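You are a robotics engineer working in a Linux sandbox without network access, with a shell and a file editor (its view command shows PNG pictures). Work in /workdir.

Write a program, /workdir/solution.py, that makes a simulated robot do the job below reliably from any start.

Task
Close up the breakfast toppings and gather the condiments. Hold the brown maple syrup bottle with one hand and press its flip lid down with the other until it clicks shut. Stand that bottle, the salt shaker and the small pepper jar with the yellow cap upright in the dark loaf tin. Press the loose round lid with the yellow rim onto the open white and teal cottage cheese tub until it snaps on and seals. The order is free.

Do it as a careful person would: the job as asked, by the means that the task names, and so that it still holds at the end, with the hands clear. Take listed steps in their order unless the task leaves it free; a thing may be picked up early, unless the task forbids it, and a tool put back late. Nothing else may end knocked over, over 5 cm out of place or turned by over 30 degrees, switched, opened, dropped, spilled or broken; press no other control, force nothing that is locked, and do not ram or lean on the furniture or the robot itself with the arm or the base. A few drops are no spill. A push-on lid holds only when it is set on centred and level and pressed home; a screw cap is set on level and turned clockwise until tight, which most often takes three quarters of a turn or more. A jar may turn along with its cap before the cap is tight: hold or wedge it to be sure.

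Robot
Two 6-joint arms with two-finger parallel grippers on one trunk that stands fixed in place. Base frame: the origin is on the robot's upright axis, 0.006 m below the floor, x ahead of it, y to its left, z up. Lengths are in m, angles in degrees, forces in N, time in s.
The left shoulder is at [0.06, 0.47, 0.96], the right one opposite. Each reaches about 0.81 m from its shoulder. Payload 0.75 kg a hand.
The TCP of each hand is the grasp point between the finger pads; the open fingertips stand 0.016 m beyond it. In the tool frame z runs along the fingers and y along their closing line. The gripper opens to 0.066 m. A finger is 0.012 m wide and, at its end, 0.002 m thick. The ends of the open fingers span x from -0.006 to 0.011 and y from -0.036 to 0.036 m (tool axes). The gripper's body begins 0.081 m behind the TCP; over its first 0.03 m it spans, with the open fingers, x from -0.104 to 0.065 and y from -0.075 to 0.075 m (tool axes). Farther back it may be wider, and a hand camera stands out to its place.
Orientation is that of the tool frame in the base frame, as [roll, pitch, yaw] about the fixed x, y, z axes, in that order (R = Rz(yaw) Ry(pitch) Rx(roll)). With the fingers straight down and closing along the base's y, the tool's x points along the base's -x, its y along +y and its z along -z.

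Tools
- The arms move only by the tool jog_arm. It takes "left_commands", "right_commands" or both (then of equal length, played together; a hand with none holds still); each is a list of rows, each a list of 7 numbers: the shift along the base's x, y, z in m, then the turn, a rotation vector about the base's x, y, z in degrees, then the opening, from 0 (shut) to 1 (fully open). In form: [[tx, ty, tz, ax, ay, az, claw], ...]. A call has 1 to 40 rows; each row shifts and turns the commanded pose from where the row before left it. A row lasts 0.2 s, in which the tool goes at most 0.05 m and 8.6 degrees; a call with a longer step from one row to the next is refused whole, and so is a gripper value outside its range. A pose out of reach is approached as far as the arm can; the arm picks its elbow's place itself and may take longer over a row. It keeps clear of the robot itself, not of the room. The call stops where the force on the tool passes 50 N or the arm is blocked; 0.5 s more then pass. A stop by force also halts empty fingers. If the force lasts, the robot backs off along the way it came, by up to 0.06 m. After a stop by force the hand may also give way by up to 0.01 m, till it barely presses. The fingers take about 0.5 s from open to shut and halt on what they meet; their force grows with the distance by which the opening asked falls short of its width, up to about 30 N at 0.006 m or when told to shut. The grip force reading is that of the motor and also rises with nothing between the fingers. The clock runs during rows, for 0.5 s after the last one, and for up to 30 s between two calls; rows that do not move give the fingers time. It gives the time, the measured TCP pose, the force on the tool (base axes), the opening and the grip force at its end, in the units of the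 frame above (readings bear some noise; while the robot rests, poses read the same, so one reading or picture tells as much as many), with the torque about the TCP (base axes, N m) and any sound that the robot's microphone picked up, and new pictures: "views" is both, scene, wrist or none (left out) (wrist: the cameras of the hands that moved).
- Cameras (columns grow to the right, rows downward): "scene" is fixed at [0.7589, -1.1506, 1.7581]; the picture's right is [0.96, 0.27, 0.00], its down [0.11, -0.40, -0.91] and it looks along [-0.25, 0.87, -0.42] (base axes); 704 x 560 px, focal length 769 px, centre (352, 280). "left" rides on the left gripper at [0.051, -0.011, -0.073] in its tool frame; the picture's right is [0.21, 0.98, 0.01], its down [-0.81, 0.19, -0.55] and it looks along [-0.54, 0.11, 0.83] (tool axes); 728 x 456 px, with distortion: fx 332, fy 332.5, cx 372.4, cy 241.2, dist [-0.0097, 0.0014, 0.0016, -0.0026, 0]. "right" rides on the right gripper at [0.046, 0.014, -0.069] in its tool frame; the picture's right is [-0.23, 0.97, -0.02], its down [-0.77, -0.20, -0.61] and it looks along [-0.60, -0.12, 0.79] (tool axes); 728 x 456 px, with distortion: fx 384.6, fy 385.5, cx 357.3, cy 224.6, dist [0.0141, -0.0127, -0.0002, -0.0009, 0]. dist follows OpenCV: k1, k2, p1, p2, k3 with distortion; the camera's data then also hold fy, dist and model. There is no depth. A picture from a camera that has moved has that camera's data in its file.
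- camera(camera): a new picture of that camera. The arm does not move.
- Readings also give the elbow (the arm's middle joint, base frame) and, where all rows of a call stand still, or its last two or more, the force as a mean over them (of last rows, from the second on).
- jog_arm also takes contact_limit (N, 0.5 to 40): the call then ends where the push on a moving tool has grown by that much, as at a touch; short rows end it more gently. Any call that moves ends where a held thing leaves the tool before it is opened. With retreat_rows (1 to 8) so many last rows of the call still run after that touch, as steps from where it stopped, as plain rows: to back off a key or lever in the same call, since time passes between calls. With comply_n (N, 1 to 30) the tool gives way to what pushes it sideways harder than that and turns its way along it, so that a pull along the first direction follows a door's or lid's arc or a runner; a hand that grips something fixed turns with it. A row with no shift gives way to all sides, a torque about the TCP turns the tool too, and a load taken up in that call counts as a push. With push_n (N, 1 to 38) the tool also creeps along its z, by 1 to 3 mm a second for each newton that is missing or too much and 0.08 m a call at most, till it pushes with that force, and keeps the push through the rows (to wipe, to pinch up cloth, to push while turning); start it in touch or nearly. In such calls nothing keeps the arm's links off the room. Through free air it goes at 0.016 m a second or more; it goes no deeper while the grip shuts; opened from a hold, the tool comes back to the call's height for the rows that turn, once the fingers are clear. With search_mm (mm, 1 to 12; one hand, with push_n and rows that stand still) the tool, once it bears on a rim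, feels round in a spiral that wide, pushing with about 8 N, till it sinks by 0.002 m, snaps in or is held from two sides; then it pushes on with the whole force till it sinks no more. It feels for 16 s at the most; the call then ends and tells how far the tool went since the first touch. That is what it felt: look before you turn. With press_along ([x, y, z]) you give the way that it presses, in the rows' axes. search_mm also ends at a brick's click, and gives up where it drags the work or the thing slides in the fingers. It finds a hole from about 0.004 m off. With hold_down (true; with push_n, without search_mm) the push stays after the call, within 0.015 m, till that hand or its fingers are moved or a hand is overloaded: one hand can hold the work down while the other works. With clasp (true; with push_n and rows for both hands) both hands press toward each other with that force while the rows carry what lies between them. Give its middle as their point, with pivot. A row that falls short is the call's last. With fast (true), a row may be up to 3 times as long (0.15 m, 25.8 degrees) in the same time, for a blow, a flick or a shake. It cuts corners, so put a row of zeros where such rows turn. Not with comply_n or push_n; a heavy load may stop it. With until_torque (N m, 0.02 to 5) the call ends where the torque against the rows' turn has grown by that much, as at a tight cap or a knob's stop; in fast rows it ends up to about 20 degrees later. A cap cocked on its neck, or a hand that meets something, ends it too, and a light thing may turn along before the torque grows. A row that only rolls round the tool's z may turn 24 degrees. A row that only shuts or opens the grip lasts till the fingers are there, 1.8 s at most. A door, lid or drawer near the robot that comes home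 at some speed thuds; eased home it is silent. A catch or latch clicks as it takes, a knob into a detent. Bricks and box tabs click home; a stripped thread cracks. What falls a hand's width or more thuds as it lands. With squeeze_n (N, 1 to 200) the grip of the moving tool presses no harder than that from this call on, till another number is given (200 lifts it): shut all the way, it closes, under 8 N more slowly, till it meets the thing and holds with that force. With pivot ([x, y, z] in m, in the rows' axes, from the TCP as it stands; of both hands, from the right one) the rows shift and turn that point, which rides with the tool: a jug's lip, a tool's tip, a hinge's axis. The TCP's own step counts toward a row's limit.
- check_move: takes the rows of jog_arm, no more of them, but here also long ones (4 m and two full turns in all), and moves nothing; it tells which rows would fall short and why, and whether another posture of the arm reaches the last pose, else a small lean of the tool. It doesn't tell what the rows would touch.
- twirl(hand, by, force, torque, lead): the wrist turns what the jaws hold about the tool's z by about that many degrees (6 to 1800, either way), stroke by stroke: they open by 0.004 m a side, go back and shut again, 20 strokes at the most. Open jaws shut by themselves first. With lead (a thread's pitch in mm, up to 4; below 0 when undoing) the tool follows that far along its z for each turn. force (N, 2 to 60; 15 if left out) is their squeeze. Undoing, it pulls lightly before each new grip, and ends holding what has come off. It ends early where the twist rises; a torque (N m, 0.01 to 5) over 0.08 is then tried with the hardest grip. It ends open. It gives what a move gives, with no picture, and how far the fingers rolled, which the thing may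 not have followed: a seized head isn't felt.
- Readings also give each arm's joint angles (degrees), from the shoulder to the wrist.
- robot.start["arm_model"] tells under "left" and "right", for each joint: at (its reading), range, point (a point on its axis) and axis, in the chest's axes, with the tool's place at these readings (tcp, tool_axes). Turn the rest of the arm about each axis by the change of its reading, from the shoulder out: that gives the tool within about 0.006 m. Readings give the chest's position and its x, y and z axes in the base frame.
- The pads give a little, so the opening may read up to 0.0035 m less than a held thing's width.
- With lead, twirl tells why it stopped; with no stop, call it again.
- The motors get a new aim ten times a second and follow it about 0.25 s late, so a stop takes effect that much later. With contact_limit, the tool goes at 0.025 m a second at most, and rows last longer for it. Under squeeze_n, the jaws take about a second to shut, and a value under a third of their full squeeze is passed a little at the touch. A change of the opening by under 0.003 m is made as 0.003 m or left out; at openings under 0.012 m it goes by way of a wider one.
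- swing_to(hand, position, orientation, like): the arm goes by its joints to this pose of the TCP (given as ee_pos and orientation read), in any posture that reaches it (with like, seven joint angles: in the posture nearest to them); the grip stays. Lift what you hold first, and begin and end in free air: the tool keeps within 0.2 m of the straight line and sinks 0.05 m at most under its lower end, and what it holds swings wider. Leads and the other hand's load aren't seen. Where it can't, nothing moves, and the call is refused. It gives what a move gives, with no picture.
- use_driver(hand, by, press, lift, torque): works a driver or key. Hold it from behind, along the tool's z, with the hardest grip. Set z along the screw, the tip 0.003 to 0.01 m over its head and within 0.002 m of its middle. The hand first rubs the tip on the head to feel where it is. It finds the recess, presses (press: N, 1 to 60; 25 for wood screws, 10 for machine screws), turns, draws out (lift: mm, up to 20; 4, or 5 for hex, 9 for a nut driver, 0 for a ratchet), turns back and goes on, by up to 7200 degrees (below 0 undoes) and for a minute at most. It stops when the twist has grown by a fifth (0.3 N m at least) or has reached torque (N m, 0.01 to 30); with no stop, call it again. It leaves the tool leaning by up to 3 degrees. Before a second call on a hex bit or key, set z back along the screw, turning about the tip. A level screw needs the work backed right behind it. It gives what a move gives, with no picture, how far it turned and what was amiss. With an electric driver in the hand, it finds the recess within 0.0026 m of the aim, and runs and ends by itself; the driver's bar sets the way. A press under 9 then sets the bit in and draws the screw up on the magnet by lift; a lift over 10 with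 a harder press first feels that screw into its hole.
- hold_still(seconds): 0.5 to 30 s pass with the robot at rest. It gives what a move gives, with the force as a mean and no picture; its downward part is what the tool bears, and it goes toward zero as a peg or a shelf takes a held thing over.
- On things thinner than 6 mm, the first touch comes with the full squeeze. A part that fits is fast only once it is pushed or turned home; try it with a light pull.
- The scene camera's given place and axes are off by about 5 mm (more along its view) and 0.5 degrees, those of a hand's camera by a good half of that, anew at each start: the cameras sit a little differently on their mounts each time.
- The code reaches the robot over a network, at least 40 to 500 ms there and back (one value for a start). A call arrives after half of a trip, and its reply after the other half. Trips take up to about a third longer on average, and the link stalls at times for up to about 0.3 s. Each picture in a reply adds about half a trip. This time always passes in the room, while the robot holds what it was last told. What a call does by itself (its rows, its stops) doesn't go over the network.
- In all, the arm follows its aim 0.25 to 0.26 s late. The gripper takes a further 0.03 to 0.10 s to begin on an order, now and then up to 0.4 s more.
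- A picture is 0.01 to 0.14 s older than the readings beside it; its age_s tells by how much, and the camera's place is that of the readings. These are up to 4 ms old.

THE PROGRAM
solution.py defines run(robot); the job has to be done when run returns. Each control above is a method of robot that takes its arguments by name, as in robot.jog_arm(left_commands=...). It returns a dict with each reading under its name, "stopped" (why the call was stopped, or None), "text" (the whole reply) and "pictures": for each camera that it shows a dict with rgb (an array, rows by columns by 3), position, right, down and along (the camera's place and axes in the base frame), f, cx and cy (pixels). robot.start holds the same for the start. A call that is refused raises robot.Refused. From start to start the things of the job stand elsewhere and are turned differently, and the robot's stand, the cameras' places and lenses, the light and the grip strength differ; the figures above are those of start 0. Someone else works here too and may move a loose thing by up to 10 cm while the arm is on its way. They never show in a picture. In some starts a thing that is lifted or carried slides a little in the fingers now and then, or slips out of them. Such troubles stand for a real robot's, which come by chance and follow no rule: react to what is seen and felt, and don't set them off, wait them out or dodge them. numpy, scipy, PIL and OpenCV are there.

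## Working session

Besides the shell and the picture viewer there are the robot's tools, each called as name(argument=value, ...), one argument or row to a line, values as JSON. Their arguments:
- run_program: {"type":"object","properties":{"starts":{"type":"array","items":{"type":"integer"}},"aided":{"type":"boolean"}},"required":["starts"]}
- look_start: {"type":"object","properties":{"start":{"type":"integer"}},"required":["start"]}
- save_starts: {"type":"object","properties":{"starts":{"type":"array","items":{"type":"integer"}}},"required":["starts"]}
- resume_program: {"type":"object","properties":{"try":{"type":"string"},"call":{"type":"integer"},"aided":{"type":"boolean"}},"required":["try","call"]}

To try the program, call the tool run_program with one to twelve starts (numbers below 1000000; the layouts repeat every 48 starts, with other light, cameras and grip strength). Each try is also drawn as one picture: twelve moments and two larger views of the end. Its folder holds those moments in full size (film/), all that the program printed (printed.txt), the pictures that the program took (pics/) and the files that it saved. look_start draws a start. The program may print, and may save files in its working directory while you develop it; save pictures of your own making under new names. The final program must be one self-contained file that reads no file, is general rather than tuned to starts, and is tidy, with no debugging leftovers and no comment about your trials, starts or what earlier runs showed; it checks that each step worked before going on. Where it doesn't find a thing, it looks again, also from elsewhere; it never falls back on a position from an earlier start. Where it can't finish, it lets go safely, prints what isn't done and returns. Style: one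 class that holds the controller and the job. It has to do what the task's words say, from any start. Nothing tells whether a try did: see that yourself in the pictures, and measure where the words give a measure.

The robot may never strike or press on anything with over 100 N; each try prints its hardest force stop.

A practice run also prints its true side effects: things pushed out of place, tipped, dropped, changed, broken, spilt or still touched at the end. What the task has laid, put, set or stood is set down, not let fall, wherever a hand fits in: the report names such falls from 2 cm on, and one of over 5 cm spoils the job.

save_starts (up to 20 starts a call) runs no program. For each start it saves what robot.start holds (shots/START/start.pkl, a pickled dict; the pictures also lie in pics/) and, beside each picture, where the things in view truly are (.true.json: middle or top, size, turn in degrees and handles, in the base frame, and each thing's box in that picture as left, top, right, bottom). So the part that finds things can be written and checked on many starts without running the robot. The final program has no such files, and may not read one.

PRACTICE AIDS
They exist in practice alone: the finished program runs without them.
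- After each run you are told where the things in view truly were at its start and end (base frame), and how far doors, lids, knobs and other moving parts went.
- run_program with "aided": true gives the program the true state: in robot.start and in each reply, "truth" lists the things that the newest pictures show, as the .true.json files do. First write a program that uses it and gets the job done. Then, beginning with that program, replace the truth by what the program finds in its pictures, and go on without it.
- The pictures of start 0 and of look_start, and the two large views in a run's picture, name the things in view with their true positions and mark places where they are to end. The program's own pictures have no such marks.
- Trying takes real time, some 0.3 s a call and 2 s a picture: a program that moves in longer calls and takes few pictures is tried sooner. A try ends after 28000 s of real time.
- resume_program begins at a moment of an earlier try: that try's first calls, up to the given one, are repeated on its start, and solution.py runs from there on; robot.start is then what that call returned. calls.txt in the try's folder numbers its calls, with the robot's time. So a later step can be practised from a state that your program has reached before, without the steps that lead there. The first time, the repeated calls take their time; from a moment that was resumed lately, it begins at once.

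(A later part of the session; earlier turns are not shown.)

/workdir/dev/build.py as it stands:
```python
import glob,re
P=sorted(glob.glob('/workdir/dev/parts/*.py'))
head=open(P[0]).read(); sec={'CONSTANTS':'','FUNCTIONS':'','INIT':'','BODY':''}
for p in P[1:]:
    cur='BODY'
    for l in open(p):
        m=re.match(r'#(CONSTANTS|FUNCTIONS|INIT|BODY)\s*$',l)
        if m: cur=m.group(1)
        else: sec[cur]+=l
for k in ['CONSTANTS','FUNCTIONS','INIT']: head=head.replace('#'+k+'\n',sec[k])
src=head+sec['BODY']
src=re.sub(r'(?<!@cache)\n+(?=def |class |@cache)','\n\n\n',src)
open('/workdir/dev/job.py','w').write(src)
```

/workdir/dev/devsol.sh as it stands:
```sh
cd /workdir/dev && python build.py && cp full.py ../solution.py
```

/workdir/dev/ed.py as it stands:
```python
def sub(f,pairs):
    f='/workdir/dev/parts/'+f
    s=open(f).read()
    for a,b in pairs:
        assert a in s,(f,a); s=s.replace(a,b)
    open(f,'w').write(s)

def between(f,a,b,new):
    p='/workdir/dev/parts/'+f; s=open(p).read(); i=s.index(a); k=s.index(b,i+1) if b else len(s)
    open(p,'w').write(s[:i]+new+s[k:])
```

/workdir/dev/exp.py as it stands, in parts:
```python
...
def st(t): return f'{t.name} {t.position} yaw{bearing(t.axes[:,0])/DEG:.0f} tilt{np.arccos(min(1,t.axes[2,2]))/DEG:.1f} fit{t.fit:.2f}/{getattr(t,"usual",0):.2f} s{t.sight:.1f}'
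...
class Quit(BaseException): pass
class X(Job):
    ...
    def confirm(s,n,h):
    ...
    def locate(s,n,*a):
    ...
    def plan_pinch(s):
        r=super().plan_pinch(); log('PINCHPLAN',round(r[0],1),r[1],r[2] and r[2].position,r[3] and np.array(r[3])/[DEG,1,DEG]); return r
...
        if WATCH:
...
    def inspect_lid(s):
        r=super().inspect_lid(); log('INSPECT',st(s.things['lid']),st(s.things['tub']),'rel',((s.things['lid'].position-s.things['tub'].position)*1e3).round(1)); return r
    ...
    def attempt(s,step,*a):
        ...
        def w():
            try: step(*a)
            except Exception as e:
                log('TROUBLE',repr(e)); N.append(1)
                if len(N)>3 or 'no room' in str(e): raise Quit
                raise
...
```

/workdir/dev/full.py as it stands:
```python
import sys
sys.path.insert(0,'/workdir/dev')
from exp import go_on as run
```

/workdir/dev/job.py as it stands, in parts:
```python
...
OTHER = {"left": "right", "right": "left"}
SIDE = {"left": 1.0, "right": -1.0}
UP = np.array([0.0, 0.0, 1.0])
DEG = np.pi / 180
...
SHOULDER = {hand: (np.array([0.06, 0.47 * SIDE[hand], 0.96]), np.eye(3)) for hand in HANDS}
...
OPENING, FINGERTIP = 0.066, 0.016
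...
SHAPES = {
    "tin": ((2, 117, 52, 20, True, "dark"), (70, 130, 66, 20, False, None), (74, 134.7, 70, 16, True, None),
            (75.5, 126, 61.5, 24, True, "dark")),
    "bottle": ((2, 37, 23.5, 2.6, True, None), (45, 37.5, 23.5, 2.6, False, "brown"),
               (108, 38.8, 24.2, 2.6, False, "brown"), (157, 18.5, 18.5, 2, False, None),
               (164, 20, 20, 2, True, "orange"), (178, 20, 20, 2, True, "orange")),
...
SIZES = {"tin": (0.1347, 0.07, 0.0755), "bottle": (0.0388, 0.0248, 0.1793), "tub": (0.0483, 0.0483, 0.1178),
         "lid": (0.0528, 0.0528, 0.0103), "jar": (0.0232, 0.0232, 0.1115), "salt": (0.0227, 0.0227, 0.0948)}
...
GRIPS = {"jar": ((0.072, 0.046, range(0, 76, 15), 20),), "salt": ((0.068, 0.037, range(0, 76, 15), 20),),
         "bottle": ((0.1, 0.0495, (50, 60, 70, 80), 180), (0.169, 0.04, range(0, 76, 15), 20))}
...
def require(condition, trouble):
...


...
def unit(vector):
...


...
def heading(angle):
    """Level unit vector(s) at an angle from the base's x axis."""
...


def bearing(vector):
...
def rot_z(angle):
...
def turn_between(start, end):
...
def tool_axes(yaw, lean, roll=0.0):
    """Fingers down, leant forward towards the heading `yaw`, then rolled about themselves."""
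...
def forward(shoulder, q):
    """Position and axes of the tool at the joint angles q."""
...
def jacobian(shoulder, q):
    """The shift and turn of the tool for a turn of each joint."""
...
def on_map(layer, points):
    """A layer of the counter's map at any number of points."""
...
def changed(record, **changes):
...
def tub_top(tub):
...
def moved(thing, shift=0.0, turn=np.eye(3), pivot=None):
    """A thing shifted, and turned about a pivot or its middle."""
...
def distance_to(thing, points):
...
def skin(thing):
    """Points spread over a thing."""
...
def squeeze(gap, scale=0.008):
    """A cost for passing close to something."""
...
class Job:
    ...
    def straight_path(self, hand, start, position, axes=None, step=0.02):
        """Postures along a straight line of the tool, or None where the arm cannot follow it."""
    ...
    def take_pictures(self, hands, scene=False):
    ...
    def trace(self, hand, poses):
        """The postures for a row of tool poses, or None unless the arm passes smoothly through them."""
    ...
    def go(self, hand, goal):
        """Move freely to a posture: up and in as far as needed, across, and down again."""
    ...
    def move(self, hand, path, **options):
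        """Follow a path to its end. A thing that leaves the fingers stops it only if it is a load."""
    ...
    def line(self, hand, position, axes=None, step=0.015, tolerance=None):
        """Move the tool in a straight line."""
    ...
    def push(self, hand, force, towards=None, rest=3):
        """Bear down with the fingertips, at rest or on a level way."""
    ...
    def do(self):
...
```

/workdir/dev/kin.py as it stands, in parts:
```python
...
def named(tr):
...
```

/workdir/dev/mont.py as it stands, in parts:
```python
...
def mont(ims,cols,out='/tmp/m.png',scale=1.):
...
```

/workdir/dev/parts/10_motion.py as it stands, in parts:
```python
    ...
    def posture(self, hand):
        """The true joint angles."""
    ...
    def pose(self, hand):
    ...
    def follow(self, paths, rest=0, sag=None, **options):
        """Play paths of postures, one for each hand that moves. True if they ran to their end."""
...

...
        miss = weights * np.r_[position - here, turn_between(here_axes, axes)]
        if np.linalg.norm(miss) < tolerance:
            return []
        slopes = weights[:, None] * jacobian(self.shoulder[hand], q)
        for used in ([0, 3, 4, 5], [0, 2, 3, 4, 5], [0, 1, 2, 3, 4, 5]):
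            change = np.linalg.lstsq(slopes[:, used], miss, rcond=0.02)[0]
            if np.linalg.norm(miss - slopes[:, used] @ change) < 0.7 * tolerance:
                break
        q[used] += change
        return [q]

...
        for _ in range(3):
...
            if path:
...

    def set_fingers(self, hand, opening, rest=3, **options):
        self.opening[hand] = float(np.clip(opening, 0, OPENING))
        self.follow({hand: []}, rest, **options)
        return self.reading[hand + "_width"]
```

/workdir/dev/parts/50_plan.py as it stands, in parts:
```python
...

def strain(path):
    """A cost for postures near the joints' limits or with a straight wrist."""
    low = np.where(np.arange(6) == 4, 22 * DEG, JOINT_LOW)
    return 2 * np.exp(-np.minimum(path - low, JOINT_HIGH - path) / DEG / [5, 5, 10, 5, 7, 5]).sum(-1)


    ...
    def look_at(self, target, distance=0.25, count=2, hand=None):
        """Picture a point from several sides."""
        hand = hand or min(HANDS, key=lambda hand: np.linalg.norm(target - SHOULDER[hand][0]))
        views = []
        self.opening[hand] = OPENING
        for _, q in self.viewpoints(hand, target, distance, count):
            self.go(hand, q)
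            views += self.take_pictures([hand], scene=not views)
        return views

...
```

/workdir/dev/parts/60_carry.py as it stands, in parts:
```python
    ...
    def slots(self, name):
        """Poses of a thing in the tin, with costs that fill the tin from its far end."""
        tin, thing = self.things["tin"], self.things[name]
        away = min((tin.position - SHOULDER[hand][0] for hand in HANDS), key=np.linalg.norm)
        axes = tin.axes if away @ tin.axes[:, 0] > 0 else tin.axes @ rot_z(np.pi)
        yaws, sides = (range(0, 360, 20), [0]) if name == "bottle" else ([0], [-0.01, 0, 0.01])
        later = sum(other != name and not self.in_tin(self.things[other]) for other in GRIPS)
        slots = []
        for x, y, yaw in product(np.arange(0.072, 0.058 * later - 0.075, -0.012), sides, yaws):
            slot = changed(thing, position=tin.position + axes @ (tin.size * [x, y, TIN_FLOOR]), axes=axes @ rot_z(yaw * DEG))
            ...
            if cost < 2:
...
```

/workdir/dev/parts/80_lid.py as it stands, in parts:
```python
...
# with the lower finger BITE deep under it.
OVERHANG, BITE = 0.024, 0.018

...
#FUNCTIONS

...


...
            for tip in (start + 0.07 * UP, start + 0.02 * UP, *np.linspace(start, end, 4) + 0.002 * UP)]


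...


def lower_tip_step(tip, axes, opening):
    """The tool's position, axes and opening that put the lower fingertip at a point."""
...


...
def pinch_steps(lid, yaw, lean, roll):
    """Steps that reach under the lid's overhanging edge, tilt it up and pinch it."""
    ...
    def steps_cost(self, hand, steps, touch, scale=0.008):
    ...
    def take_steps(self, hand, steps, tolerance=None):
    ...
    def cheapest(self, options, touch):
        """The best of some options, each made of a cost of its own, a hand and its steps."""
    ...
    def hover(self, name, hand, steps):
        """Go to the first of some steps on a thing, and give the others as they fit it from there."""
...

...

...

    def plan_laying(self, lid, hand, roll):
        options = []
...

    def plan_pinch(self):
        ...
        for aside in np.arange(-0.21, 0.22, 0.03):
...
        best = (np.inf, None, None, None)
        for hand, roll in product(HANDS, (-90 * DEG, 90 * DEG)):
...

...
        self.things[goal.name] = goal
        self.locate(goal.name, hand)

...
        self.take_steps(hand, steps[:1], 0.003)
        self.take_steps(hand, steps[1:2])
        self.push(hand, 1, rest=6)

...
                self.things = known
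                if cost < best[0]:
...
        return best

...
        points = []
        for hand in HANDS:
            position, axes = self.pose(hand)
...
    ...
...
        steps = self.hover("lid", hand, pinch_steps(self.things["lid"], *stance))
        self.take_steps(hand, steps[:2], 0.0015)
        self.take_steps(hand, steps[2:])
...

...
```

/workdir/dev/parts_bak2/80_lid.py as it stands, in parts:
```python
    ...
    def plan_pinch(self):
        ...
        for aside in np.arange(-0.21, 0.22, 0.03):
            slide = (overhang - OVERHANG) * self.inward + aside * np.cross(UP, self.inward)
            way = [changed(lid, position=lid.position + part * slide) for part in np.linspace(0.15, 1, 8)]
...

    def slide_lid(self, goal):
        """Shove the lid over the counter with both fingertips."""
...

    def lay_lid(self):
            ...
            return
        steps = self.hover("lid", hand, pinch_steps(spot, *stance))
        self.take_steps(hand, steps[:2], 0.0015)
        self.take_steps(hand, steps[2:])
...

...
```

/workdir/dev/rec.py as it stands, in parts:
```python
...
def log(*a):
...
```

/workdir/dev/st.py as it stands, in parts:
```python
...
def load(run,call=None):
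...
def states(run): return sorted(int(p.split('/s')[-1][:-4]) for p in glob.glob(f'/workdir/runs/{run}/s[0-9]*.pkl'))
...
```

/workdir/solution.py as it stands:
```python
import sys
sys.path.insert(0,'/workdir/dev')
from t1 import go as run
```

```bash
cd /workdir/dev; cat > /tmp/e.py <<'EOF'
from ed import *
sub('10_motion.py',[])
between('10_motion.py','    def settle(','    def set_fingers','''    def nudge(self, hand, position, axes, tolerance):
        """A step to a pose close by, sparing the big joints, which stick the most. Empty if the tool is there."""
        q, (here, here_axes), weights = self.posture(hand), self.pose(hand), np.repeat([1, 0.04], 3)
        miss = weights * np.r_[position - here, turn_between(here_axes, axes)]
        if np.linalg.norm(miss) < tolerance:
            return []
        slopes = weights[:, None] * jacobian(self.shoulder[hand], q)
        for used in ([0, 3, 4, 5], [0, 2, 3, 4, 5], [0, 1, 2, 3, 4, 5]):
            change = np.linalg.lstsq(slopes[:, used], miss, rcond=0.02)[0]
            if np.linalg.norm(miss - slopes[:, used] @ change) < 0.7 * tolerance:
                break
        q[used] += change
        return [q]

    def settle(self, hand, goal, tolerance):
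        for _ in range(3):
            path = self.nudge(hand, *forward(self.shoulder[hand], goal), tolerance)
            if path:
                self.move(hand, path, rest=2)

''')
between('80_lid.py','def sliding_steps','def lower_tip_step','''def fork_reach(thing, opening, lean, roll):
    """How far behind the middle of a round thing the fingertips are when both touch its foot."""
    radius = thing.size[0] * SHAPES[thing.name][0][1] / 1000
    return np.sqrt(max(radius**2 - opening**2 / 4, 0)) + 0.0055 + 0.0015 * np.cos(roll) + 0.005 * np.tan(abs(lean))


def sliding_steps(thing, back, way, lean, roll):
    """Steps that set both fingertips down on the side `back` of a round thing and shove it some way."""
    axes, opening = tool_axes(bearing(back), lean, roll), FORK[thing.name]
    behind = thing.position + fork_reach(thing, opening, lean, roll) * back
    start, end = behind + 0.012 * back, behind - way * back
    return [(tip - FINGERTIP * axes[:, 2], axes, opening)
            for tip in (start + 0.07 * UP, start + 0.02 * UP, *np.linspace(start, end, 4) + 0.002 * UP)]


def clasping_steps(lid, hand, yaw):
    """Steps that lead a hand's fingertips up to the lid. The left hand comes from the bearing `yaw`."""
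    return sliding_steps(lid, SIDE[hand] * heading(yaw), 0, CLASP_LEAN, np.pi)


''')
sub('80_lid.py',[('OVERHANG, BITE = 0.024, 0.018\n','''OVERHANG, BITE = 0.024, 0.018

# Where the edge leaves no room, both hands clasp the lid with this lean. Things are shoved with the
# fingers as wide apart as FORK.
CLASP_LEAN, FORK = -40 * DEG, {"lid": OPENING, "tub": 0.045}
''')])
between('80_lid.py','    def plan_slide','    def plan_laying','''    def plan_slide(self, thing, shift):
        return self.cheapest([((lean / 45)**2, hand, sliding_steps(thing, -unit(shift), np.linalg.norm(shift), lean * DEG, roll))
                              for hand, lean, roll in product(HANDS, range(-40, 41, 10), (0, np.pi))], ["counter", thing.name])

    def sliding_cost(self, thing, shift):
        points = skin(thing) + np.linspace(0.15, 1, 8)[:, None, None] * shift
        cost = (squeeze(min(distance_to(other, points).min() for other in self.things.values() if other.name != thing.name))
                + 3 * (on_map(self.clutter_gaps[0.04], points) < 0).any())
        return 2 + cost + self.plan_slide(thing, shift)[0] if cost < 6 else np.inf

''')
between('80_lid.py','            slide = (overhang - OVERHANG)','        best = (np.inf, None, None, None)','''            shift = (overhang - OVERHANG) * self.inward + aside * np.cross(UP, self.inward)
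            spots.append((6 * abs(aside) + self.sliding_cost(lid, shift), moved(lid, shift)))
''')
between('80_lid.py','    def slide_lid','        steps = self.hover("lid", hand, pinch_steps','''    def slide(self, goal):
        """Shove the lid or the tub over the counter with both fingertips."""
        shift = goal.position - self.things[goal.name].position
        _, hand, steps = self.plan_slide(self.things[goal.name], shift)
        steps = self.hover(goal.name, hand, steps)
        self.touch_down(hand, steps)
        self.push(hand, 1, steps[-1][0] - 0.004 * unit(shift))
        self.push(hand, 1, steps[-1][0] - 0.002 * unit(shift))
        self.line(hand, self.pose(hand)[0] + 0.05 * UP - 0.012 * unit(shift))
        self.things[goal.name] = goal
        self.locate(goal.name, hand)

    def touch_down(self, hand, steps):
        self.take_steps(hand, steps[:1], 0.003)
        self.take_steps(hand, steps[1:2])
        self.push(hand, 1, rest=6)

    def plan_clasp(self, name):
        """Where the lid or the tub is to be for both hands to reach it, and from which bearing they do."""
        known, thing, best = self.things, self.things[name], (np.inf, None, None)
        shifts = [way * heading(angle * DEG) for way, angle in product((0.04, 0.08, 0.12, 0.17, 0.23), range(0, 360, 20))]
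        for shift in [np.zeros(3), *shifts]:
            spot, own = moved(thing, shift) if shift.any() else thing, 10 * np.linalg.norm(shift)
            if own + 2 < best[0] and (spot is thing or spot.position @ self.inward > self.edge + 0.05):
                lid = changed(known["lid"], position=spot.position if name == "lid" else tub_top(spot))
                self.things = {**known, name: spot}
                cost, yaw = min((own + sum(self.steps_cost(hand, clasping_steps(lid, hand, yaw)[::2], ["counter", name])
                                           for hand in HANDS), yaw) for yaw in np.arange(60, 121, 10) * DEG)
                self.things = known
                if cost < best[0]:
                    best = min(best, (cost + (0 if spot is thing else self.sliding_cost(thing, shift)), spot, yaw), key=first)
        return best

    def clasped_at(self, lid):
        """Where the lid is between the fingertips of both hands."""
        points = []
        for hand in HANDS:
            position, axes = self.pose(hand)
            reach = fork_reach(lid, self.reading[hand + "_width"], CLASP_LEAN, np.pi)
            points.append(position + FINGERTIP * axes[:, 2] + reach * heading(bearing(axes[:, 2])))
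        return np.mean(points, 0) - 0.002 * UP

    def move_clasp(self, lid, holds, goal, yaw, tolerance=None):
        """Lead the clasped lid to a goal with both hands in step. `holds` are their poses round it."""
        start, start_yaw = self.clasped_at(lid), np.mean([bearing(-SIDE[hand] * self.pose(hand)[1][:, 2]) for hand in HANDS])
        stages = np.linspace([*start, start_yaw], [*goal, yaw], 3 + int(np.linalg.norm(goal - start) / 0.005))[1:]
        paths = {hand: self.trace(hand, ((stage[:3] + rot_z(stage[3]) @ position, rot_z(stage[3]) @ axes) for stage in stages))
                 for hand, (position, axes) in holds.items()}
        require(all(path is not None for path in paths.values()), "the clasp is out of reach")
        require(self.follow(paths, rest=2), "the clasp was stopped")
        for _ in range(3 if tolerance else 0):
            miss = goal - self.clasped_at(lid)
            if np.linalg.norm(miss) > tolerance:
                self.follow({hand: self.nudge(hand, self.pose(hand)[0] + miss, self.pose(hand)[1], tolerance) for hand in HANDS}, rest=2)
        require(max(self.reading[hand + "_width"] for hand in HANDS) > 0.01, "the lid slipped out")

    def clasp_lid(self, yaw, tub_yaw):
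        """Wedge the lid between the fingertips of both hands and set it level on the tub."""
        for hand in HANDS:
            self.opening[hand] = OPENING
            self.go(hand, self.trace(hand, [clasping_steps(self.things["lid"], hand, yaw)[0][:2]])[0])
        steps = {hand: clasping_steps(self.confirm("lid", hand), hand, yaw)[1:] for hand in HANDS}
        for hand in HANDS:
            self.touch_down(hand, steps[hand])
        for hand in HANDS:
            self.push(hand, 1, steps[hand][-1][0])
        self.opening = dict.fromkeys(HANDS, 0.0)
        self.follow(dict.fromkeys(HANDS, ()), rest=6, squeeze_n=12)
        lid = self.things["lid"]
        start, top = self.clasped_at(lid), tub_top(self.things["tub"])
        holds = {hand: (rot_z(-yaw) @ (self.pose(hand)[0] - start), rot_z(-yaw) @ self.pose(hand)[1]) for hand in HANDS}
        self.move_clasp(lid, holds, np.r_[start[:2], top[2] + 0.03], yaw)
        self.move_clasp(lid, holds, top + 0.03 * UP, tub_yaw)
        self.move_clasp(lid, holds, top + 0.008 * UP, tub_yaw, 0.0012)
        self.move_clasp(lid, holds, top - 0.004 * UP, tub_yaw)
        self.opening, self.heard = dict.fromkeys(HANDS, OPENING), ""
        self.follow(dict.fromkeys(HANDS, ()), rest=4, squeeze_n=200)
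        self.things["lid"] = changed(lid, position=top - 0.004 * UP)
        for hand in HANDS:
            position, axes = self.pose(hand)
            self.line(hand, position - 0.03 * heading(bearing(axes[:, 2])), step=0.008)

    def lay_lid(self):
        """Bring the lid a stage nearer to lying on the tub, with one hand where there is room for that."""
        cost, hand, spot, stance = self.plan_pinch()
        spots, lay = [spot], partial(self.pinch_lid, hand, stance)
        if cost > 8 and not self.things["lid"].upturned:
            costs, places, yaws = zip(*map(self.plan_clasp, ("lid", "tub")))
            if sum(costs) < 2 * cost:
                cost, spots, lay = max(costs), places, partial(self.clasp_lid, *yaws)
        require(cost < 20, "there is no room to take the lid")
        goals = [spot for spot in spots if spot is not self.things[spot.name]]
        if goals:
            self.slide(goals[0])
        else:
            lay()

    def pinch_lid(self, hand, stance):
        """Pinch the lid where it overhangs the edge, and lay it on the tub."""
''')
sub('80_lid.py',[('pinch_steps(spot, *stance))\n        self.take_steps','pinch_steps(self.things["lid"], *stance))\n        self.take_steps')])
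s=open('exp.py').read()
s=s.replace("    def inspect_lid(s):","""    def plan_clasp(s,n):
        r=super().plan_clasp(n); log('CLASPPLAN',n,round(r[0],1),r[1] and r[1].position-s.things[n].position,r[2] and round(r[2]/DEG)); return r
    def move_clasp(s,lid,*a):
        super().move_clasp(lid,*a)
        if WATCH:
            s.take_pictures(HANDS,True); t=s.robot.truth['tublid']; log('CLASPED miss',((s.clasped_at(lid)-a[1])*1e3).round(1),'vs true',((s.clasped_at(lid)+[0,0,.0045]-t['centre'])*1e3).round(1),t.get('tilt'))
    def inspect_lid(s):""").replace("N=[]","N=[]; WATCH=True")
open('exp.py','w').write(s)
EOF
PYTHONPATH=. python /tmp/e.py && python build.py; export OMP_NUM_THREADS=1 OPENBLAS_NUM_THREADS=1; cat > /tmp/t.py <<'EOF'
from st import *
import time
for run,c in (('039_start13',157),('039_start14',135),('039_start26',None),('039_start32',None)):
    if run.endswith('32'): c=[c for c in states(run) if all(n in load(run,c).placed for n in GRIPS)][0]
    j=load(run,c); print(run,c); t=time.time()
    for n in('lid','tub'): j.plan_clasp(n)
    print(time.time()-t)
EOF
PYTHONPATH=. python /tmp/t.py
```

```text
Traceback (most recent call last):
  File "/tmp/t.py", line 1, in <module>
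    from st import *
  File "/workdir/dev/st.py", line 2, in <module>
    from exp import *
  File "/workdir/dev/exp.py", line 1, in <module>
    from rec import *
  File "/workdir/dev/rec.py", line 4, in <module>
    import pickle,sys,time,traceback,numpy as np,cv2
ModuleNotFoundError: No module named 'cv2'
```

```bash
cd /workdir/dev; echo "PP=$PYTHONPATH"; grep -c "def clasp_lid" job.py; export OMP_NUM_THREADS=1 OPENBLAS_NUM_THREADS=1; python - < /tmp/t.py
```

```text
1
039_start13 157
CLASPPLAN lid 1.9 [0. 0. 0.] 80
CLASPPLAN tub 0.3 [0. 0. 0.] 110
0.022522449493408203
039_start14 135
CLASPPLAN lid 1.8 [0. 0. 0.] 90
CLASPPLAN tub 1.3 [0. 0. 0.] 100
0.019385814666748047
039_start26 None
CLASPPLAN lid 3.7 [0. 0. 0.] 80
CLASPPLAN tub 0.2 [0. 0. 0.] 90
0.2746715545654297
039_start32 116
CLASPPLAN lid 2.0 [0. 0. 0.] 110
CLASPPLAN tub 1.0 [0. 0. 0.] 120
0.016587018966674805
```

```bash
cd /workdir/dev; sed -i "s/or 'no room' in str(e)/or 'no room' in str(e) or 'clasp' in str(e) or 'lid slipped' in str(e)/" exp.py; sh devsol.sh; echo /workdir/runs/039_start13/s157.pkl > resume.txt
```

```text
(no output)
```

resume_program(
  try="039_start13",
  call=157,
  aided=true,
)

```text
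start 13: the program ran to its end; ended at 446 s after 15 calls; force stops 0; side effects: none; picture: runs/044_start13/film.png
truly, at the start (base frame, m): maple flavor bottle middle [0.294, 0.184, 0.869], turned 65.0 degrees; maple flavor bottle flip lid middle [0.263, 0.198, 0.956], turned to 142.1 degrees (shut 0.0, open 150.0); loaf tin top [0.487, 0.174, 0.796], turned -37.0 degrees; spice jar middle [0.393, 0.363, 0.838], turned 119.0 degrees; salt shaker middle [0.243, -0.048, 0.834], turned -157.0 degrees; dairy tub middle [0.42, -0.169, 0.843], turned 94.0 degrees; lid middle [0.393, 0.363, 0.879], turned 119.0 degrees; lid middle [0.305, -0.136, 0.796], turned -59.0 degrees; loaf tin middle [0.487, 0.174, 0.824], turned -37.0 degrees; biscuit ring middle [0.635, 0.519, 0.828], turned -69.0 degrees; cereal bowl middle [0.583, -0.201, 0.821], turned -68.0 degrees; rolling pin middle [0.297, 0.669, 0.818], turned -59.0 degrees
truly, at the end (base frame, m): maple flavor bottle middle [0.447, 0.204, 0.873], turned -156.0 degrees; maple flavor bottle flip lid middle [0.447, 0.204, 0.954], turned to -0.0 degrees (shut 0.0, open 150.0); loaf tin top [0.487, 0.174, 0.796], turned -37.0 degrees; spice jar middle [0.488, 0.17, 0.842], turned -154.0 degrees; salt shaker middle [0.536, 0.133, 0.837], turned -174.0 degrees; dairy tub middle [0.42, -0.169, 0.843], turned 94.0 degrees; lid middle [0.337, -0.143, 0.796], turned -93.0 degrees; flour ramekin middle [0.394, -0.407, 0.813], turned -32.0 degrees; cereal bowl middle [0.583, -0.201, 0.821], turned -68.0 degrees; lid middle [0.488, 0.17, 0.883], turned -154.0 degrees; loaf tin middle [0.487, 0.174, 0.824], turned -37.0 degrees
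truly, parts that move: maple flavor bottle flip lid turns from 0 (shut) to 150 (open) degrees: 142.1 at the start, -0 to 142.1 on the way, -0 at the end
gave up (dev)
```

```bash
cd /workdir/dev; cut -c1-230 ../runs/044_start13/dev.txt; ls ../runs/044_start13/film; python - <<'EOF'
import cv2,glob
from mont import mont
f=sorted(glob.glob('../runs/044_start13/film/*'))
mont([cv2.imread(x)[:,:,::-1] for x in f[7:11]],2,scale=.8)
EOF
```

```text
STATE at call 157 cpu 0
STEP <lambda> []
STATE at call 157 cpu 0
STEP lay_lid []
PINCHPLAN 107.4 right [ 0.2365 -0.346   0.7922] [-14.5  25.  -90. ]
CLASPPLAN lid 1.9 [0. 0. 0.] 80
CLASPPLAN tub 0.3 [0. 0. 0.] 110
  #158 409.3 lay_lid/clasp_lid/go l33 [0.3234, -0.0698, 0.8781] F[2.3, -2.4, 5.2] w0.066 0.1  
  #159 415.4 lay_lid/clasp_lid/go r25 [0.276, -0.1821, 0.8637] F[2.7, 2.4, 6.4] w0.066 0.1  
  #160 416.3 confirm/confirm/take_pictures l1 [0.3234, -0.0698, 0.8779] F[2.9, -1.9, 5.0] w0.066 0.1  
CONFIRM lid [ 0.3034 -0.1345  0.7922] yaw0 tilt0.0 fit0.77/0.77 s8.4 shift [-0.4  0.9  0. ]
  #161 417.7 confirm/confirm/take_pictures r1 [0.2762, -0.1823, 0.8635] F[0.6, 2.4, 5.4] w0.066 0.1  
CONFIRM lid [ 0.3045 -0.1356  0.7922] yaw0 tilt0.0 fit0.77/0.77 s8.4 shift [ 1.1 -1.1  0. ]
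  #162 420.6 touch_down/take_steps/line l9 [0.3227, -0.0727, 0.826] F[3.0, -2.4, 4.3] w0.066 0.2  
  #163 421.9 touch_down/take_steps/line l2 [0.3218, -0.0728, 0.8145] F[-1.1, 7.8, 10.8] w0.066 0.1  
  #164 423.7 clasp_lid/touch_down/push l6 [0.3219, -0.0731, 0.8145] F[1.5, -0.1, 8.2] w0.066 0.1  
  #165 426.0 touch_down/take_steps/line r8 [0.282, -0.1895, 0.8214] F[3.2, 2.9, 4.6] w0.066 0.1  
  #166 427.3 take_steps/line/settle r3 [0.2812, -0.1925, 0.8193] F[1.9, 2.5, 3.7] w0.066 0.0  
  #167 428.5 touch_down/take_steps/line r3 [0.2814, -0.1929, 0.806] F[-2.4, -6.9, 20.1] w0.066 0.2  
  #168 430.4 clasp_lid/touch_down/push r6 [0.2804, -0.1942, 0.8062] F[0.6, 0.3, 1.2] w0.066 0.1  
  #169 432.1 lay_lid/clasp_lid/push l5 [0.3223, -0.0854, 0.8148] F[-9.5, 14.5, 4.8] w0.066 0.1  
  #170 433.7 lay_lid/clasp_lid/push r5 [0.2835, -0.1806, 0.807] F[-6.5, -9.4, 5.1] w0.066 0.1  
  #171 439.6 attempt/lay_lid/clasp_lid l6 [0.3213, -0.0874, 0.815] F[-1.5, 4.4, 5.0] w0.0 0.0 r6 [0.2845, -0.1804, 0.8064] F[-4.8, -6.2, 4.3] w0.0 0.0  
      TRUE tublid [0.337, -0.143, 0.796] by [32. -7.  0.] tilt 0 yaw -93.0 
  #172 446.1 clasp_lid/move_clasp/move_clasp l29 [0.3164, -0.0888, 0.9336] F[-0.2, -1.9, -9.5] w0.0 0.0 r29 [0.2859, -0.1775, 0.9351] F[-2.0, 1.0, -11.9] w0.0 0.1  
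TROUBLE RuntimeError('the lid slipped out')
STATE at call 172 cpu 2
00_400s.png
01_400s.png
02_416s.png
03_416s.png
04_416s.png
05_418s.png
06_418s.png
07_446s.png
08_446s.png
09_446s.png
10_446s.png
11_446s.png
```

View /tmp/m.png

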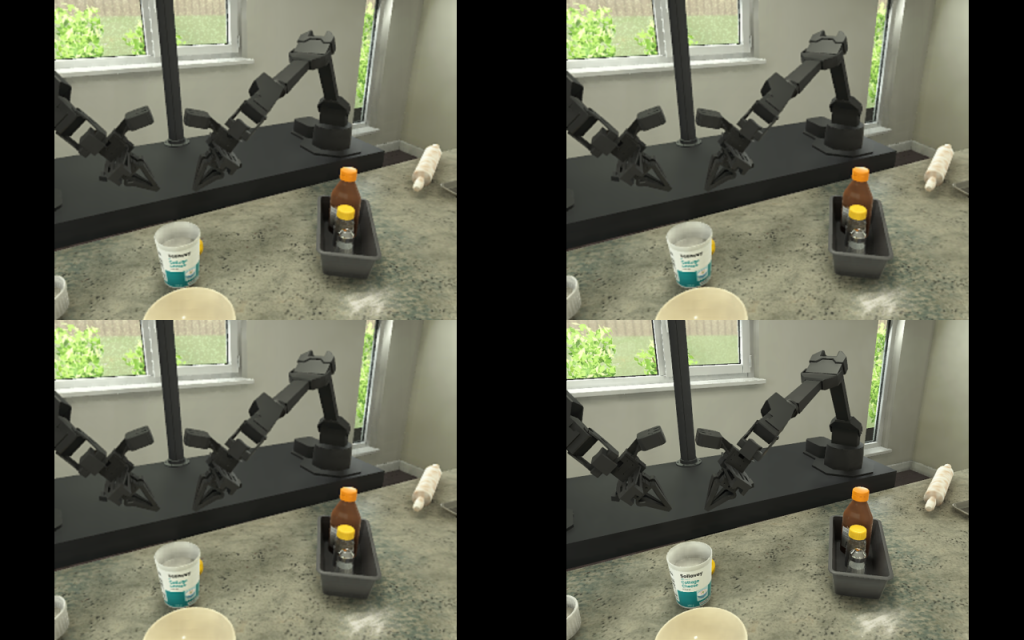

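```bash
cd /workdir/dev; python - <<'EOF'
from ed import *
sub('80_lid.py',[('''        self.opening = dict.fromkeys(HANDS, 0.0)
        self.follow(dict.fromkeys(HANDS, ()), rest=6, squeeze_n=12)
''','''        self.opening = dict.fromkeys(HANDS, 0.055)
        self.follow(dict.fromkeys(HANDS, ()), rest=3)
        self.follow(dict.fromkeys(HANDS, ()), rest=15, clasp=True, push_n=4)
'''),('rest=4, squeeze_n=200)','rest=4)'),('self.follow(paths, rest=2), "the clasp','self.follow(paths, rest=2, clasp=True, push_n=4), "the clasp')])
s=open('exp.py').read()
s=s.replace("t.get('tilt'))\n    def inspect_lid","t.get('tilt'))\n            require(np.linalg.norm(s.clasped_at(lid)-t['centre'])<.03,'dev: lid slipped')\n    def inspect_lid")
open('exp.py','w').write(s)
EOF
sh devsol.sh
```

```text
(no output)
```

resume_program(
  try="039_start13",
  call=157,
  aided=true,
)

```text
start 13: the program ran to its end; ended at 448 s after 18 calls; force stops 0; side effects: none; picture: runs/045_start13/film.png
truly, at the start (base frame, m): maple flavor bottle middle [0.294, 0.184, 0.869], turned 65.0 degrees; maple flavor bottle flip lid middle [0.263, 0.198, 0.956], turned to 142.1 degrees (shut 0.0, open 150.0); loaf tin top [0.487, 0.174, 0.796], turned -37.0 degrees; spice jar middle [0.393, 0.363, 0.838], turned 119.0 degrees; salt shaker middle [0.243, -0.048, 0.834], turned -157.0 degrees; dairy tub middle [0.42, -0.169, 0.843], turned 94.0 degrees; lid middle [0.393, 0.363, 0.879], turned 119.0 degrees; lid middle [0.305, -0.136, 0.796], turned -59.0 degrees; loaf tin middle [0.487, 0.174, 0.824], turned -37.0 degrees; biscuit ring middle [0.635, 0.519, 0.828], turned -69.0 degrees; cereal bowl middle [0.583, -0.201, 0.821], turned -68.0 degrees; rolling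 pin middle [0.297, 0.669, 0.818], turned -59.0 degrees
truly, at the end (base frame, m): maple flavor bottle middle [0.447, 0.204, 0.873], turned -156.0 degrees; maple flavor bottle flip lid middle [0.447, 0.204, 0.954], turned to -0.0 degrees (shut 0.0, open 150.0); spice jar middle [0.488, 0.17, 0.842], turned -154.0 degrees; salt shaker middle [0.536, 0.133, 0.837], turned -174.0 degrees; dairy tub middle [0.42, -0.169, 0.843], turned 94.0 degrees; cereal bowl middle [0.583, -0.201, 0.821], turned -68.0 degrees; flour ramekin middle [0.394, -0.407, 0.813], turned -32.0 degrees; lid middle [0.488, 0.17, 0.883], turned -154.0 degrees; loaf tin middle [0.487, 0.174, 0.824], turned -37.0 degrees; teaspoon middle [0.523, -0.413, 0.799], turned -24.0 degrees
truly, parts that move: maple flavor bottle flip lid turns from 0 (shut) to 150 (open) degrees: 142.1 at the start, -0 to 142.1 on the way, -0 at the end
gave up (dev)
```

```bash
cd /workdir/runs; d=$(ls -d 0*|tail -1); sed -n '/#169/,$p' $d/dev.txt | grep -v "look_at\|STATE" | cut -c1-260 | head -60
```

```text
  #169 431.6 clasp_lid/touch_down/push r6 [0.2818, -0.1948, 0.8063] F[4.2, -0.2, 2.7] w0.066 0.1  
  #170 433.2 lay_lid/clasp_lid/push l5 [0.3228, -0.0837, 0.8146] F[-8.6, 15.8, 5.5] w0.066 0.0  
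  #171 434.9 lay_lid/clasp_lid/push r5 [0.2828, -0.1805, 0.8069] F[-6.5, -8.7, 6.4] w0.066 0.0  
  #172 436.4 attempt/lay_lid/clasp_lid l3 [0.3211, -0.0848, 0.8145] F[-9.7, 13.7, 4.2] w0.055 0.0 r3 [0.2826, -0.1804, 0.8065] F[-6.1, -9.0, 5.2] w0.055 0.0  
  #173 440.0 attempt/lay_lid/clasp_lid l15 [0.3243, -0.0876, 0.8145] F[-3.6, 13.1, 6.7] w0.0561 3.5 r15 [0.2872, -0.1789, 0.8063] F[-4.9, -10.4, 7.7] w0.0561 2.7  
      TRUE tublid [0.309, -0.138, 0.796] by [ 4. -1.  0.] tilt 0 yaw -55.0 
  #174 446.5 clasp_lid/move_clasp/move_clasp l29 [0.3005, -0.129, 0.9507] F[-3.7, 6.3, -9.3] w0.0538 0.0 r29 [0.305, -0.1406, 0.973] F[2.4, -5.7, -11.0] w0.0559 2.7  
      TRUE tublid [0.303, -0.143, 0.796] by [-6. -5.  0.] tilt 0 yaw -55.0 
  #175 447.4 clasp_lid/move_clasp/take_pictures l1 [0.3004, -0.1291, 0.951] F[-1.0, 4.3, -8.0] w0.0538 0.0 r1 [0.3051, -0.1405, 0.9733] F[2.8, -6.0, -11.1] w0.0559 1.6  
CLASPED miss [-7.2 -1.5 23. ] vs true [ -2.1   5.8 155.6] 0
TROUBLE RuntimeError('dev: lid slipped')
```

```bash
cd /workdir/dev; export OMP_NUM_THREADS=1 OPENBLAS_NUM_THREADS=1; python - <<'EOF'
from st import *
j=load('039_start13',157)
def show(run,calls,hands):
    L=pickle.load(open(f'../runs/{run}/log.pkl','rb')); T={}
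    for c,r in enumerate(L):
        T.update(named(r.get('truth') or []))
        if c in calls:
            j.reading=r
            for h in hands:
                p,a=j.pose(h); tip=p+FINGERTIP*a[:,2]; l=np.array(T['tublid']['centre']); w=r[h+'_width']
                f=unit(np.cross(a[:,1],UP)); f*=np.sign(f@(l-tip))
                print(run,c,h,'lean',round(np.arccos(-a[2,2])/DEG),'xfwd',round(a[:,0]@f,1),'yz',round(a[2,1]*w*1e3,1),'tip z',round((tip[2]-j.counter)*1e3,1),'beyond',round(((l-tip)@f-np.sqrt(.0453**2-w*w/4))*1e3,1),'lateral',round((l-tip)@a[:,1]*1e3,1))
show('043_start13',[164,166,182,184,202,204],['right'])
show('045_start13',[169,172,173],HANDS)
print(T if 0 else j.robot.truth['tublid'])
EOF
sed -n '/#16[0-9]/p' ../runs/045_start13/dev.txt | grep -c .
```

```text
043_start13 164 right lean 0 xfwd 1.0 yz -0.1 tip z 0.4 beyond 18.5 lateral 2.2
043_start13 166 right lean 1 xfwd 1.0 yz -0.3 tip z 0.4 beyond 8.3 lateral 1.7
043_start13 182 right lean 0 xfwd -1.0 yz 0.1 tip z 0.2 beyond 13.5 lateral -0.2
043_start13 184 right lean 0 xfwd -1.0 yz -0.1 tip z 0.3 beyond 1.6 lateral -0.9
043_start13 202 right lean 20 xfwd 0.9 yz -0.3 tip z 1.3 beyond 20.0 lateral 0.7
043_start13 204 right lean 20 xfwd 0.9 yz 0.0 tip z 1.3 beyond 6.8 lateral 0.4
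045_start13 169 left lean 40 xfwd -0.8 yz 0.0 tip z 6.4 beyond 19.2 lateral 2.0
045_start13 169 right lean 40 xfwd -0.8 yz 0.2 tip z 5.8 beyond 21.6 lateral 0.4
045_start13 172 left lean 40 xfwd -0.8 yz 0.0 tip z 5.5 beyond 5.1 lateral 1.5
045_start13 172 right lean 40 xfwd -0.8 yz 0.2 tip z 6.5 beyond 1.4 lateral -1.0
045_start13 173 left lean 40 xfwd -0.8 yz 0.2 tip z 5.9 beyond 3.8 lateral 2.0
045_start13 173 right lean 39 xfwd -0.8 yz 0.1 tip z 6.0 beyond -0.5 lateral -0.6
{'name': 'lid', 'centre': [0.305, -0.136, 0.796], 'size': [0.091, 0.091, 0.009], 'yaw': -59.0, 'tilt': 0, 'foot_top_z': [0.792, 0.801]}
10
```

```bash
cd /workdir/dev; python - <<'EOF'
from ed import *
sub('80_lid.py',[('''# Where the edge leaves no room, both hands clasp the lid with this lean. Things are shoved with the
# fingers as wide apart as FORK.
CLASP_LEAN, FORK = -40 * DEG, {"lid": OPENING, "tub": 0.045}
''','''# How wide the fingers are spread to shove a thing.
FORK = {"lid": OPENING, "tub": 0.045}
''')])
between('80_lid.py','def fork_reach','def lower_tip_step','''def fork_reach(thing, roll):
    """How far behind the middle of a round thing the spread fingertips are when they touch its foot."""
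    radius = thing.size[0] * SHAPES[thing.name][0][1] / 1000
    return np.sqrt(radius**2 - FORK[thing.name]**2 / 4) + 0.0055 + 0.0025 * np.cos(roll)


def shoving_steps(contact, back, way, axes, opening):
    """Steps that set the fingertips down on the side `back` of a point and lead them some way beyond it."""
    start, end = contact + 0.012 * back, contact - way * back
    return [(tip - FINGERTIP * axes[:, 2], axes, opening)
            for tip in (start + 0.07 * UP, start + 0.02 * UP, *np.linspace(start, end, 4) + 0.002 * UP)]


def sliding_steps(thing, back, way, lean, roll):
    return shoving_steps(thing.position + fork_reach(thing, roll) * back, back, way,
                         tool_axes(bearing(back), lean, roll), FORK[thing.name])


def clasping_steps(lid, fork, yaw):
    """Steps for both hands: the `fork` spreads its fingers behind the lid, on the side `yaw`, and the
    other hand brings the flat edge of its shut fingertips up against it."""
    back = heading(yaw)
    return {fork: sliding_steps(lid, back, 0.002, -18 * DEG, 0.0),
            OTHER[fork]: shoving_steps(lid.position - lid.size[0] * SIZES["lid"][0] * back, -back, -0.003,
                                       tool_axes(yaw, 42 * DEG, 90 * DEG * SIDE[fork]), 0.0)}


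''')
between('80_lid.py','    def plan_clasp','    def lay_lid','''    def plan_clasp(self, name):
        """Where the lid or the tub is to be for both hands to reach it, and from which bearing they do."""
        known, thing, best = self.things, self.things[name], (np.inf, None, None)
        fork = nearer_hand(known["tub"].position)
        shifts = [way * heading(angle * DEG) for way, angle in product((0.04, 0.08, 0.12, 0.17, 0.23), range(0, 360, 20))]
        for shift in [np.zeros(3), *shifts]:
            spot, own = moved(thing, shift) if shift.any() else thing, 10 * np.linalg.norm(shift)
            if own + 2 < best[0] and (spot is thing or spot.position @ self.inward > self.edge + 0.05):
                lid = changed(known["lid"], position=spot.position if name == "lid" else tub_top(spot))
                self.things = {**known, name: spot}
                cost, yaw = min((own + sum(self.steps_cost(hand, steps[::2], ["counter", name])
                                           for hand, steps in clasping_steps(lid, fork, yaw).items()), yaw)
                                for yaw in SIDE[fork] * 90 * DEG + np.arange(-40, 41, 10) * DEG)
                self.things = known
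                if cost < best[0]:
                    best = min(best, (cost + (0 if spot is thing else self.sliding_cost(thing, shift)), spot, yaw), key=first)
        return best

    def clasped_at(self, fork):
        """Where the lid is against the spread fingertips, and on which side they are."""
        position, axes = self.pose(fork)
        yaw = bearing(np.cross(axes[:, 1], UP))
        return position + FINGERTIP * axes[:, 2] - fork_reach(self.things["lid"], 0.0) * heading(yaw) - 0.001 * UP, yaw

    def move_clasp(self, fork, holds, goal, yaw, tolerance=None):
        """Lead the clasped lid to a goal with both hands in step. `holds` are their poses round it."""
        start, start_yaw = self.clasped_at(fork)
        stages = np.linspace([*start, start_yaw], [*goal, yaw], 3 + int(np.linalg.norm(goal - start) / 0.005))[1:]
        paths = {hand: self.trace(hand, ((stage[:3] + rot_z(stage[3]) @ position, rot_z(stage[3]) @ axes) for stage in stages))
                 for hand, (position, axes) in holds.items()}
        require(all(path is not None for path in paths.values()), "the clasp is out of reach")
        require(self.follow(paths, rest=2, **CARRY), "the clasp was stopped")
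        for _ in range(3 if tolerance else 0):
            miss = goal - self.clasped_at(fork)[0]
            if np.linalg.norm(miss) > tolerance:
                self.follow({hand: self.nudge(hand, self.pose(hand)[0] + miss, self.pose(hand)[1], tolerance) for hand in HANDS}, rest=2)

    def clasp_lid(self, yaw, tub_yaw):
        """Clasp the lid between the fingertips of both hands and set it level on the tub."""
        fork = nearer_hand(self.things["tub"].position)
        for hand, steps in clasping_steps(self.things["lid"], fork, yaw).items():
            self.opening[hand] = OPENING
            self.go(hand, self.trace(hand, [steps[0][:2]])[0])
        for hand, steps in clasping_steps(self.confirm("lid", fork), fork, yaw).items():
            self.touch_down(hand, steps[1:])
            self.push(hand, 1, steps[-1][0])
        self.follow(dict.fromkeys(HANDS, ()), rest=15, clasp=True, push_n=FORCE)
        start, top = self.clasped_at(fork)[0], tub_top(self.things["tub"])
        holds = {hand: (rot_z(-yaw) @ (self.pose(hand)[0] - start), rot_z(-yaw) @ self.pose(hand)[1]) for hand in HANDS}
        self.move_clasp(fork, holds, start + 0.015 * UP, yaw)
        self.move_clasp(fork, holds, np.r_[start[:2], top[2] + 0.03], yaw)
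        self.move_clasp(fork, holds, top + 0.03 * UP, tub_yaw)
        self.move_clasp(fork, holds, top + 0.008 * UP, tub_yaw, 0.0012)
        self.move_clasp(fork, holds, top - 0.004 * UP, tub_yaw)
        self.things["lid"], self.heard = changed(self.things["lid"], position=top - 0.004 * UP), ""
        self.follow({hand: self.straight_path(hand, self.posture(hand), self.pose(hand)[0] + side * heading(tub_yaw), step=0.004)
                     for hand, side in ((fork, 0.03), (OTHER[fork], -0.03))})

''')
sub('80_lid.py',[('FORK = {','CARRY, FORCE = {}, 10\nFORK = {')])
sub('50_plan.py',[('hand or min(HANDS, key=lambda hand: np.linalg.norm(target - SHOULDER[hand][0]))','hand or nearer_hand(target)'),
('def strain(path):','''def nearer_hand(point):
    return "left" if point[1] > 0 else "right"


def strain(path):''')])
sub('60_carry.py',[('min((tin.position - SHOULDER[hand][0] for hand in HANDS), key=np.linalg.norm)','tin.position - SHOULDER[nearer_hand(tin.position)][0]')])
s=open('exp.py').read()
s=s.replace("s.clasped_at(lid)","s.clasped_at(lid)[0]")
open('exp.py','w').write(s)
EOF
sh devsol.sh; export OMP_NUM_THREADS=1 OPENBLAS_NUM_THREADS=1; python - < /tmp/t.py
```

```text
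039_start13 157
CLASPPLAN lid 2.7 [0. 0. 0.] -100
CLASPPLAN tub 0.3 [0. 0. 0.] -80
0.2009868621826172
039_start14 135
CLASPPLAN lid 1.4 [0. 0. 0.] -100
CLASPPLAN tub 0.7 [0. 0. 0.] -90
0.020794153213500977
039_start26 None
CLASPPLAN lid 3.6 [0. 0. 0.] -100
CLASPPLAN tub 0.4 [0. 0. 0.] -80
0.3022181987762451
039_start32 116
CLASPPLAN lid 2.2 [0. 0. 0.] -80
CLASPPLAN tub 0.5 [0. 0. 0.] -70
0.02034592628479004
```

resume_program(
  try="039_start13",
  call=157,
  aided=true,
)

```text
start 13: the program ran to its end; ended at 563 s after 59 calls; force stops 0; side effects: none; picture: runs/046_start13/film.png
truly, at the start (base frame, m): maple flavor bottle middle [0.294, 0.184, 0.869], turned 65.0 degrees; maple flavor bottle flip lid middle [0.263, 0.198, 0.956], turned to 142.1 degrees (shut 0.0, open 150.0); loaf tin top [0.487, 0.174, 0.796], turned -37.0 degrees; spice jar middle [0.393, 0.363, 0.838], turned 119.0 degrees; salt shaker middle [0.243, -0.048, 0.834], turned -157.0 degrees; dairy tub middle [0.42, -0.169, 0.843], turned 94.0 degrees; lid middle [0.393, 0.363, 0.879], turned 119.0 degrees; lid middle [0.305, -0.136, 0.796], turned -59.0 degrees; loaf tin middle [0.487, 0.174, 0.824], turned -37.0 degrees; biscuit ring middle [0.635, 0.519, 0.828], turned -69.0 degrees; cereal bowl middle [0.583, -0.201, 0.821], turned -68.0 degrees; rolling pin middle [0.297, 0.669, 0.818], turned -59.0 degrees
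truly, at the end (base frame, m): maple flavor bottle middle [0.447, 0.204, 0.873], turned -156.0 degrees; maple flavor bottle flip lid middle [0.447, 0.204, 0.954], turned to -0.0 degrees (shut 0.0, open 150.0); loaf tin top [0.487, 0.174, 0.796], turned -37.0 degrees; spice jar middle [0.488, 0.17, 0.842], turned -154.0 degrees; salt shaker middle [0.536, 0.133, 0.837], turned -174.0 degrees; dairy tub middle [0.418, -0.169, 0.843], turned 93.0 degrees; flour ramekin middle [0.394, -0.407, 0.813], turned -32.0 degrees
truly, parts that move: maple flavor bottle flip lid turns from 0 (shut) to 150 (open) degrees: 142.1 at the start, -0 to 142.1 on the way, -0 at the end
All done.
```

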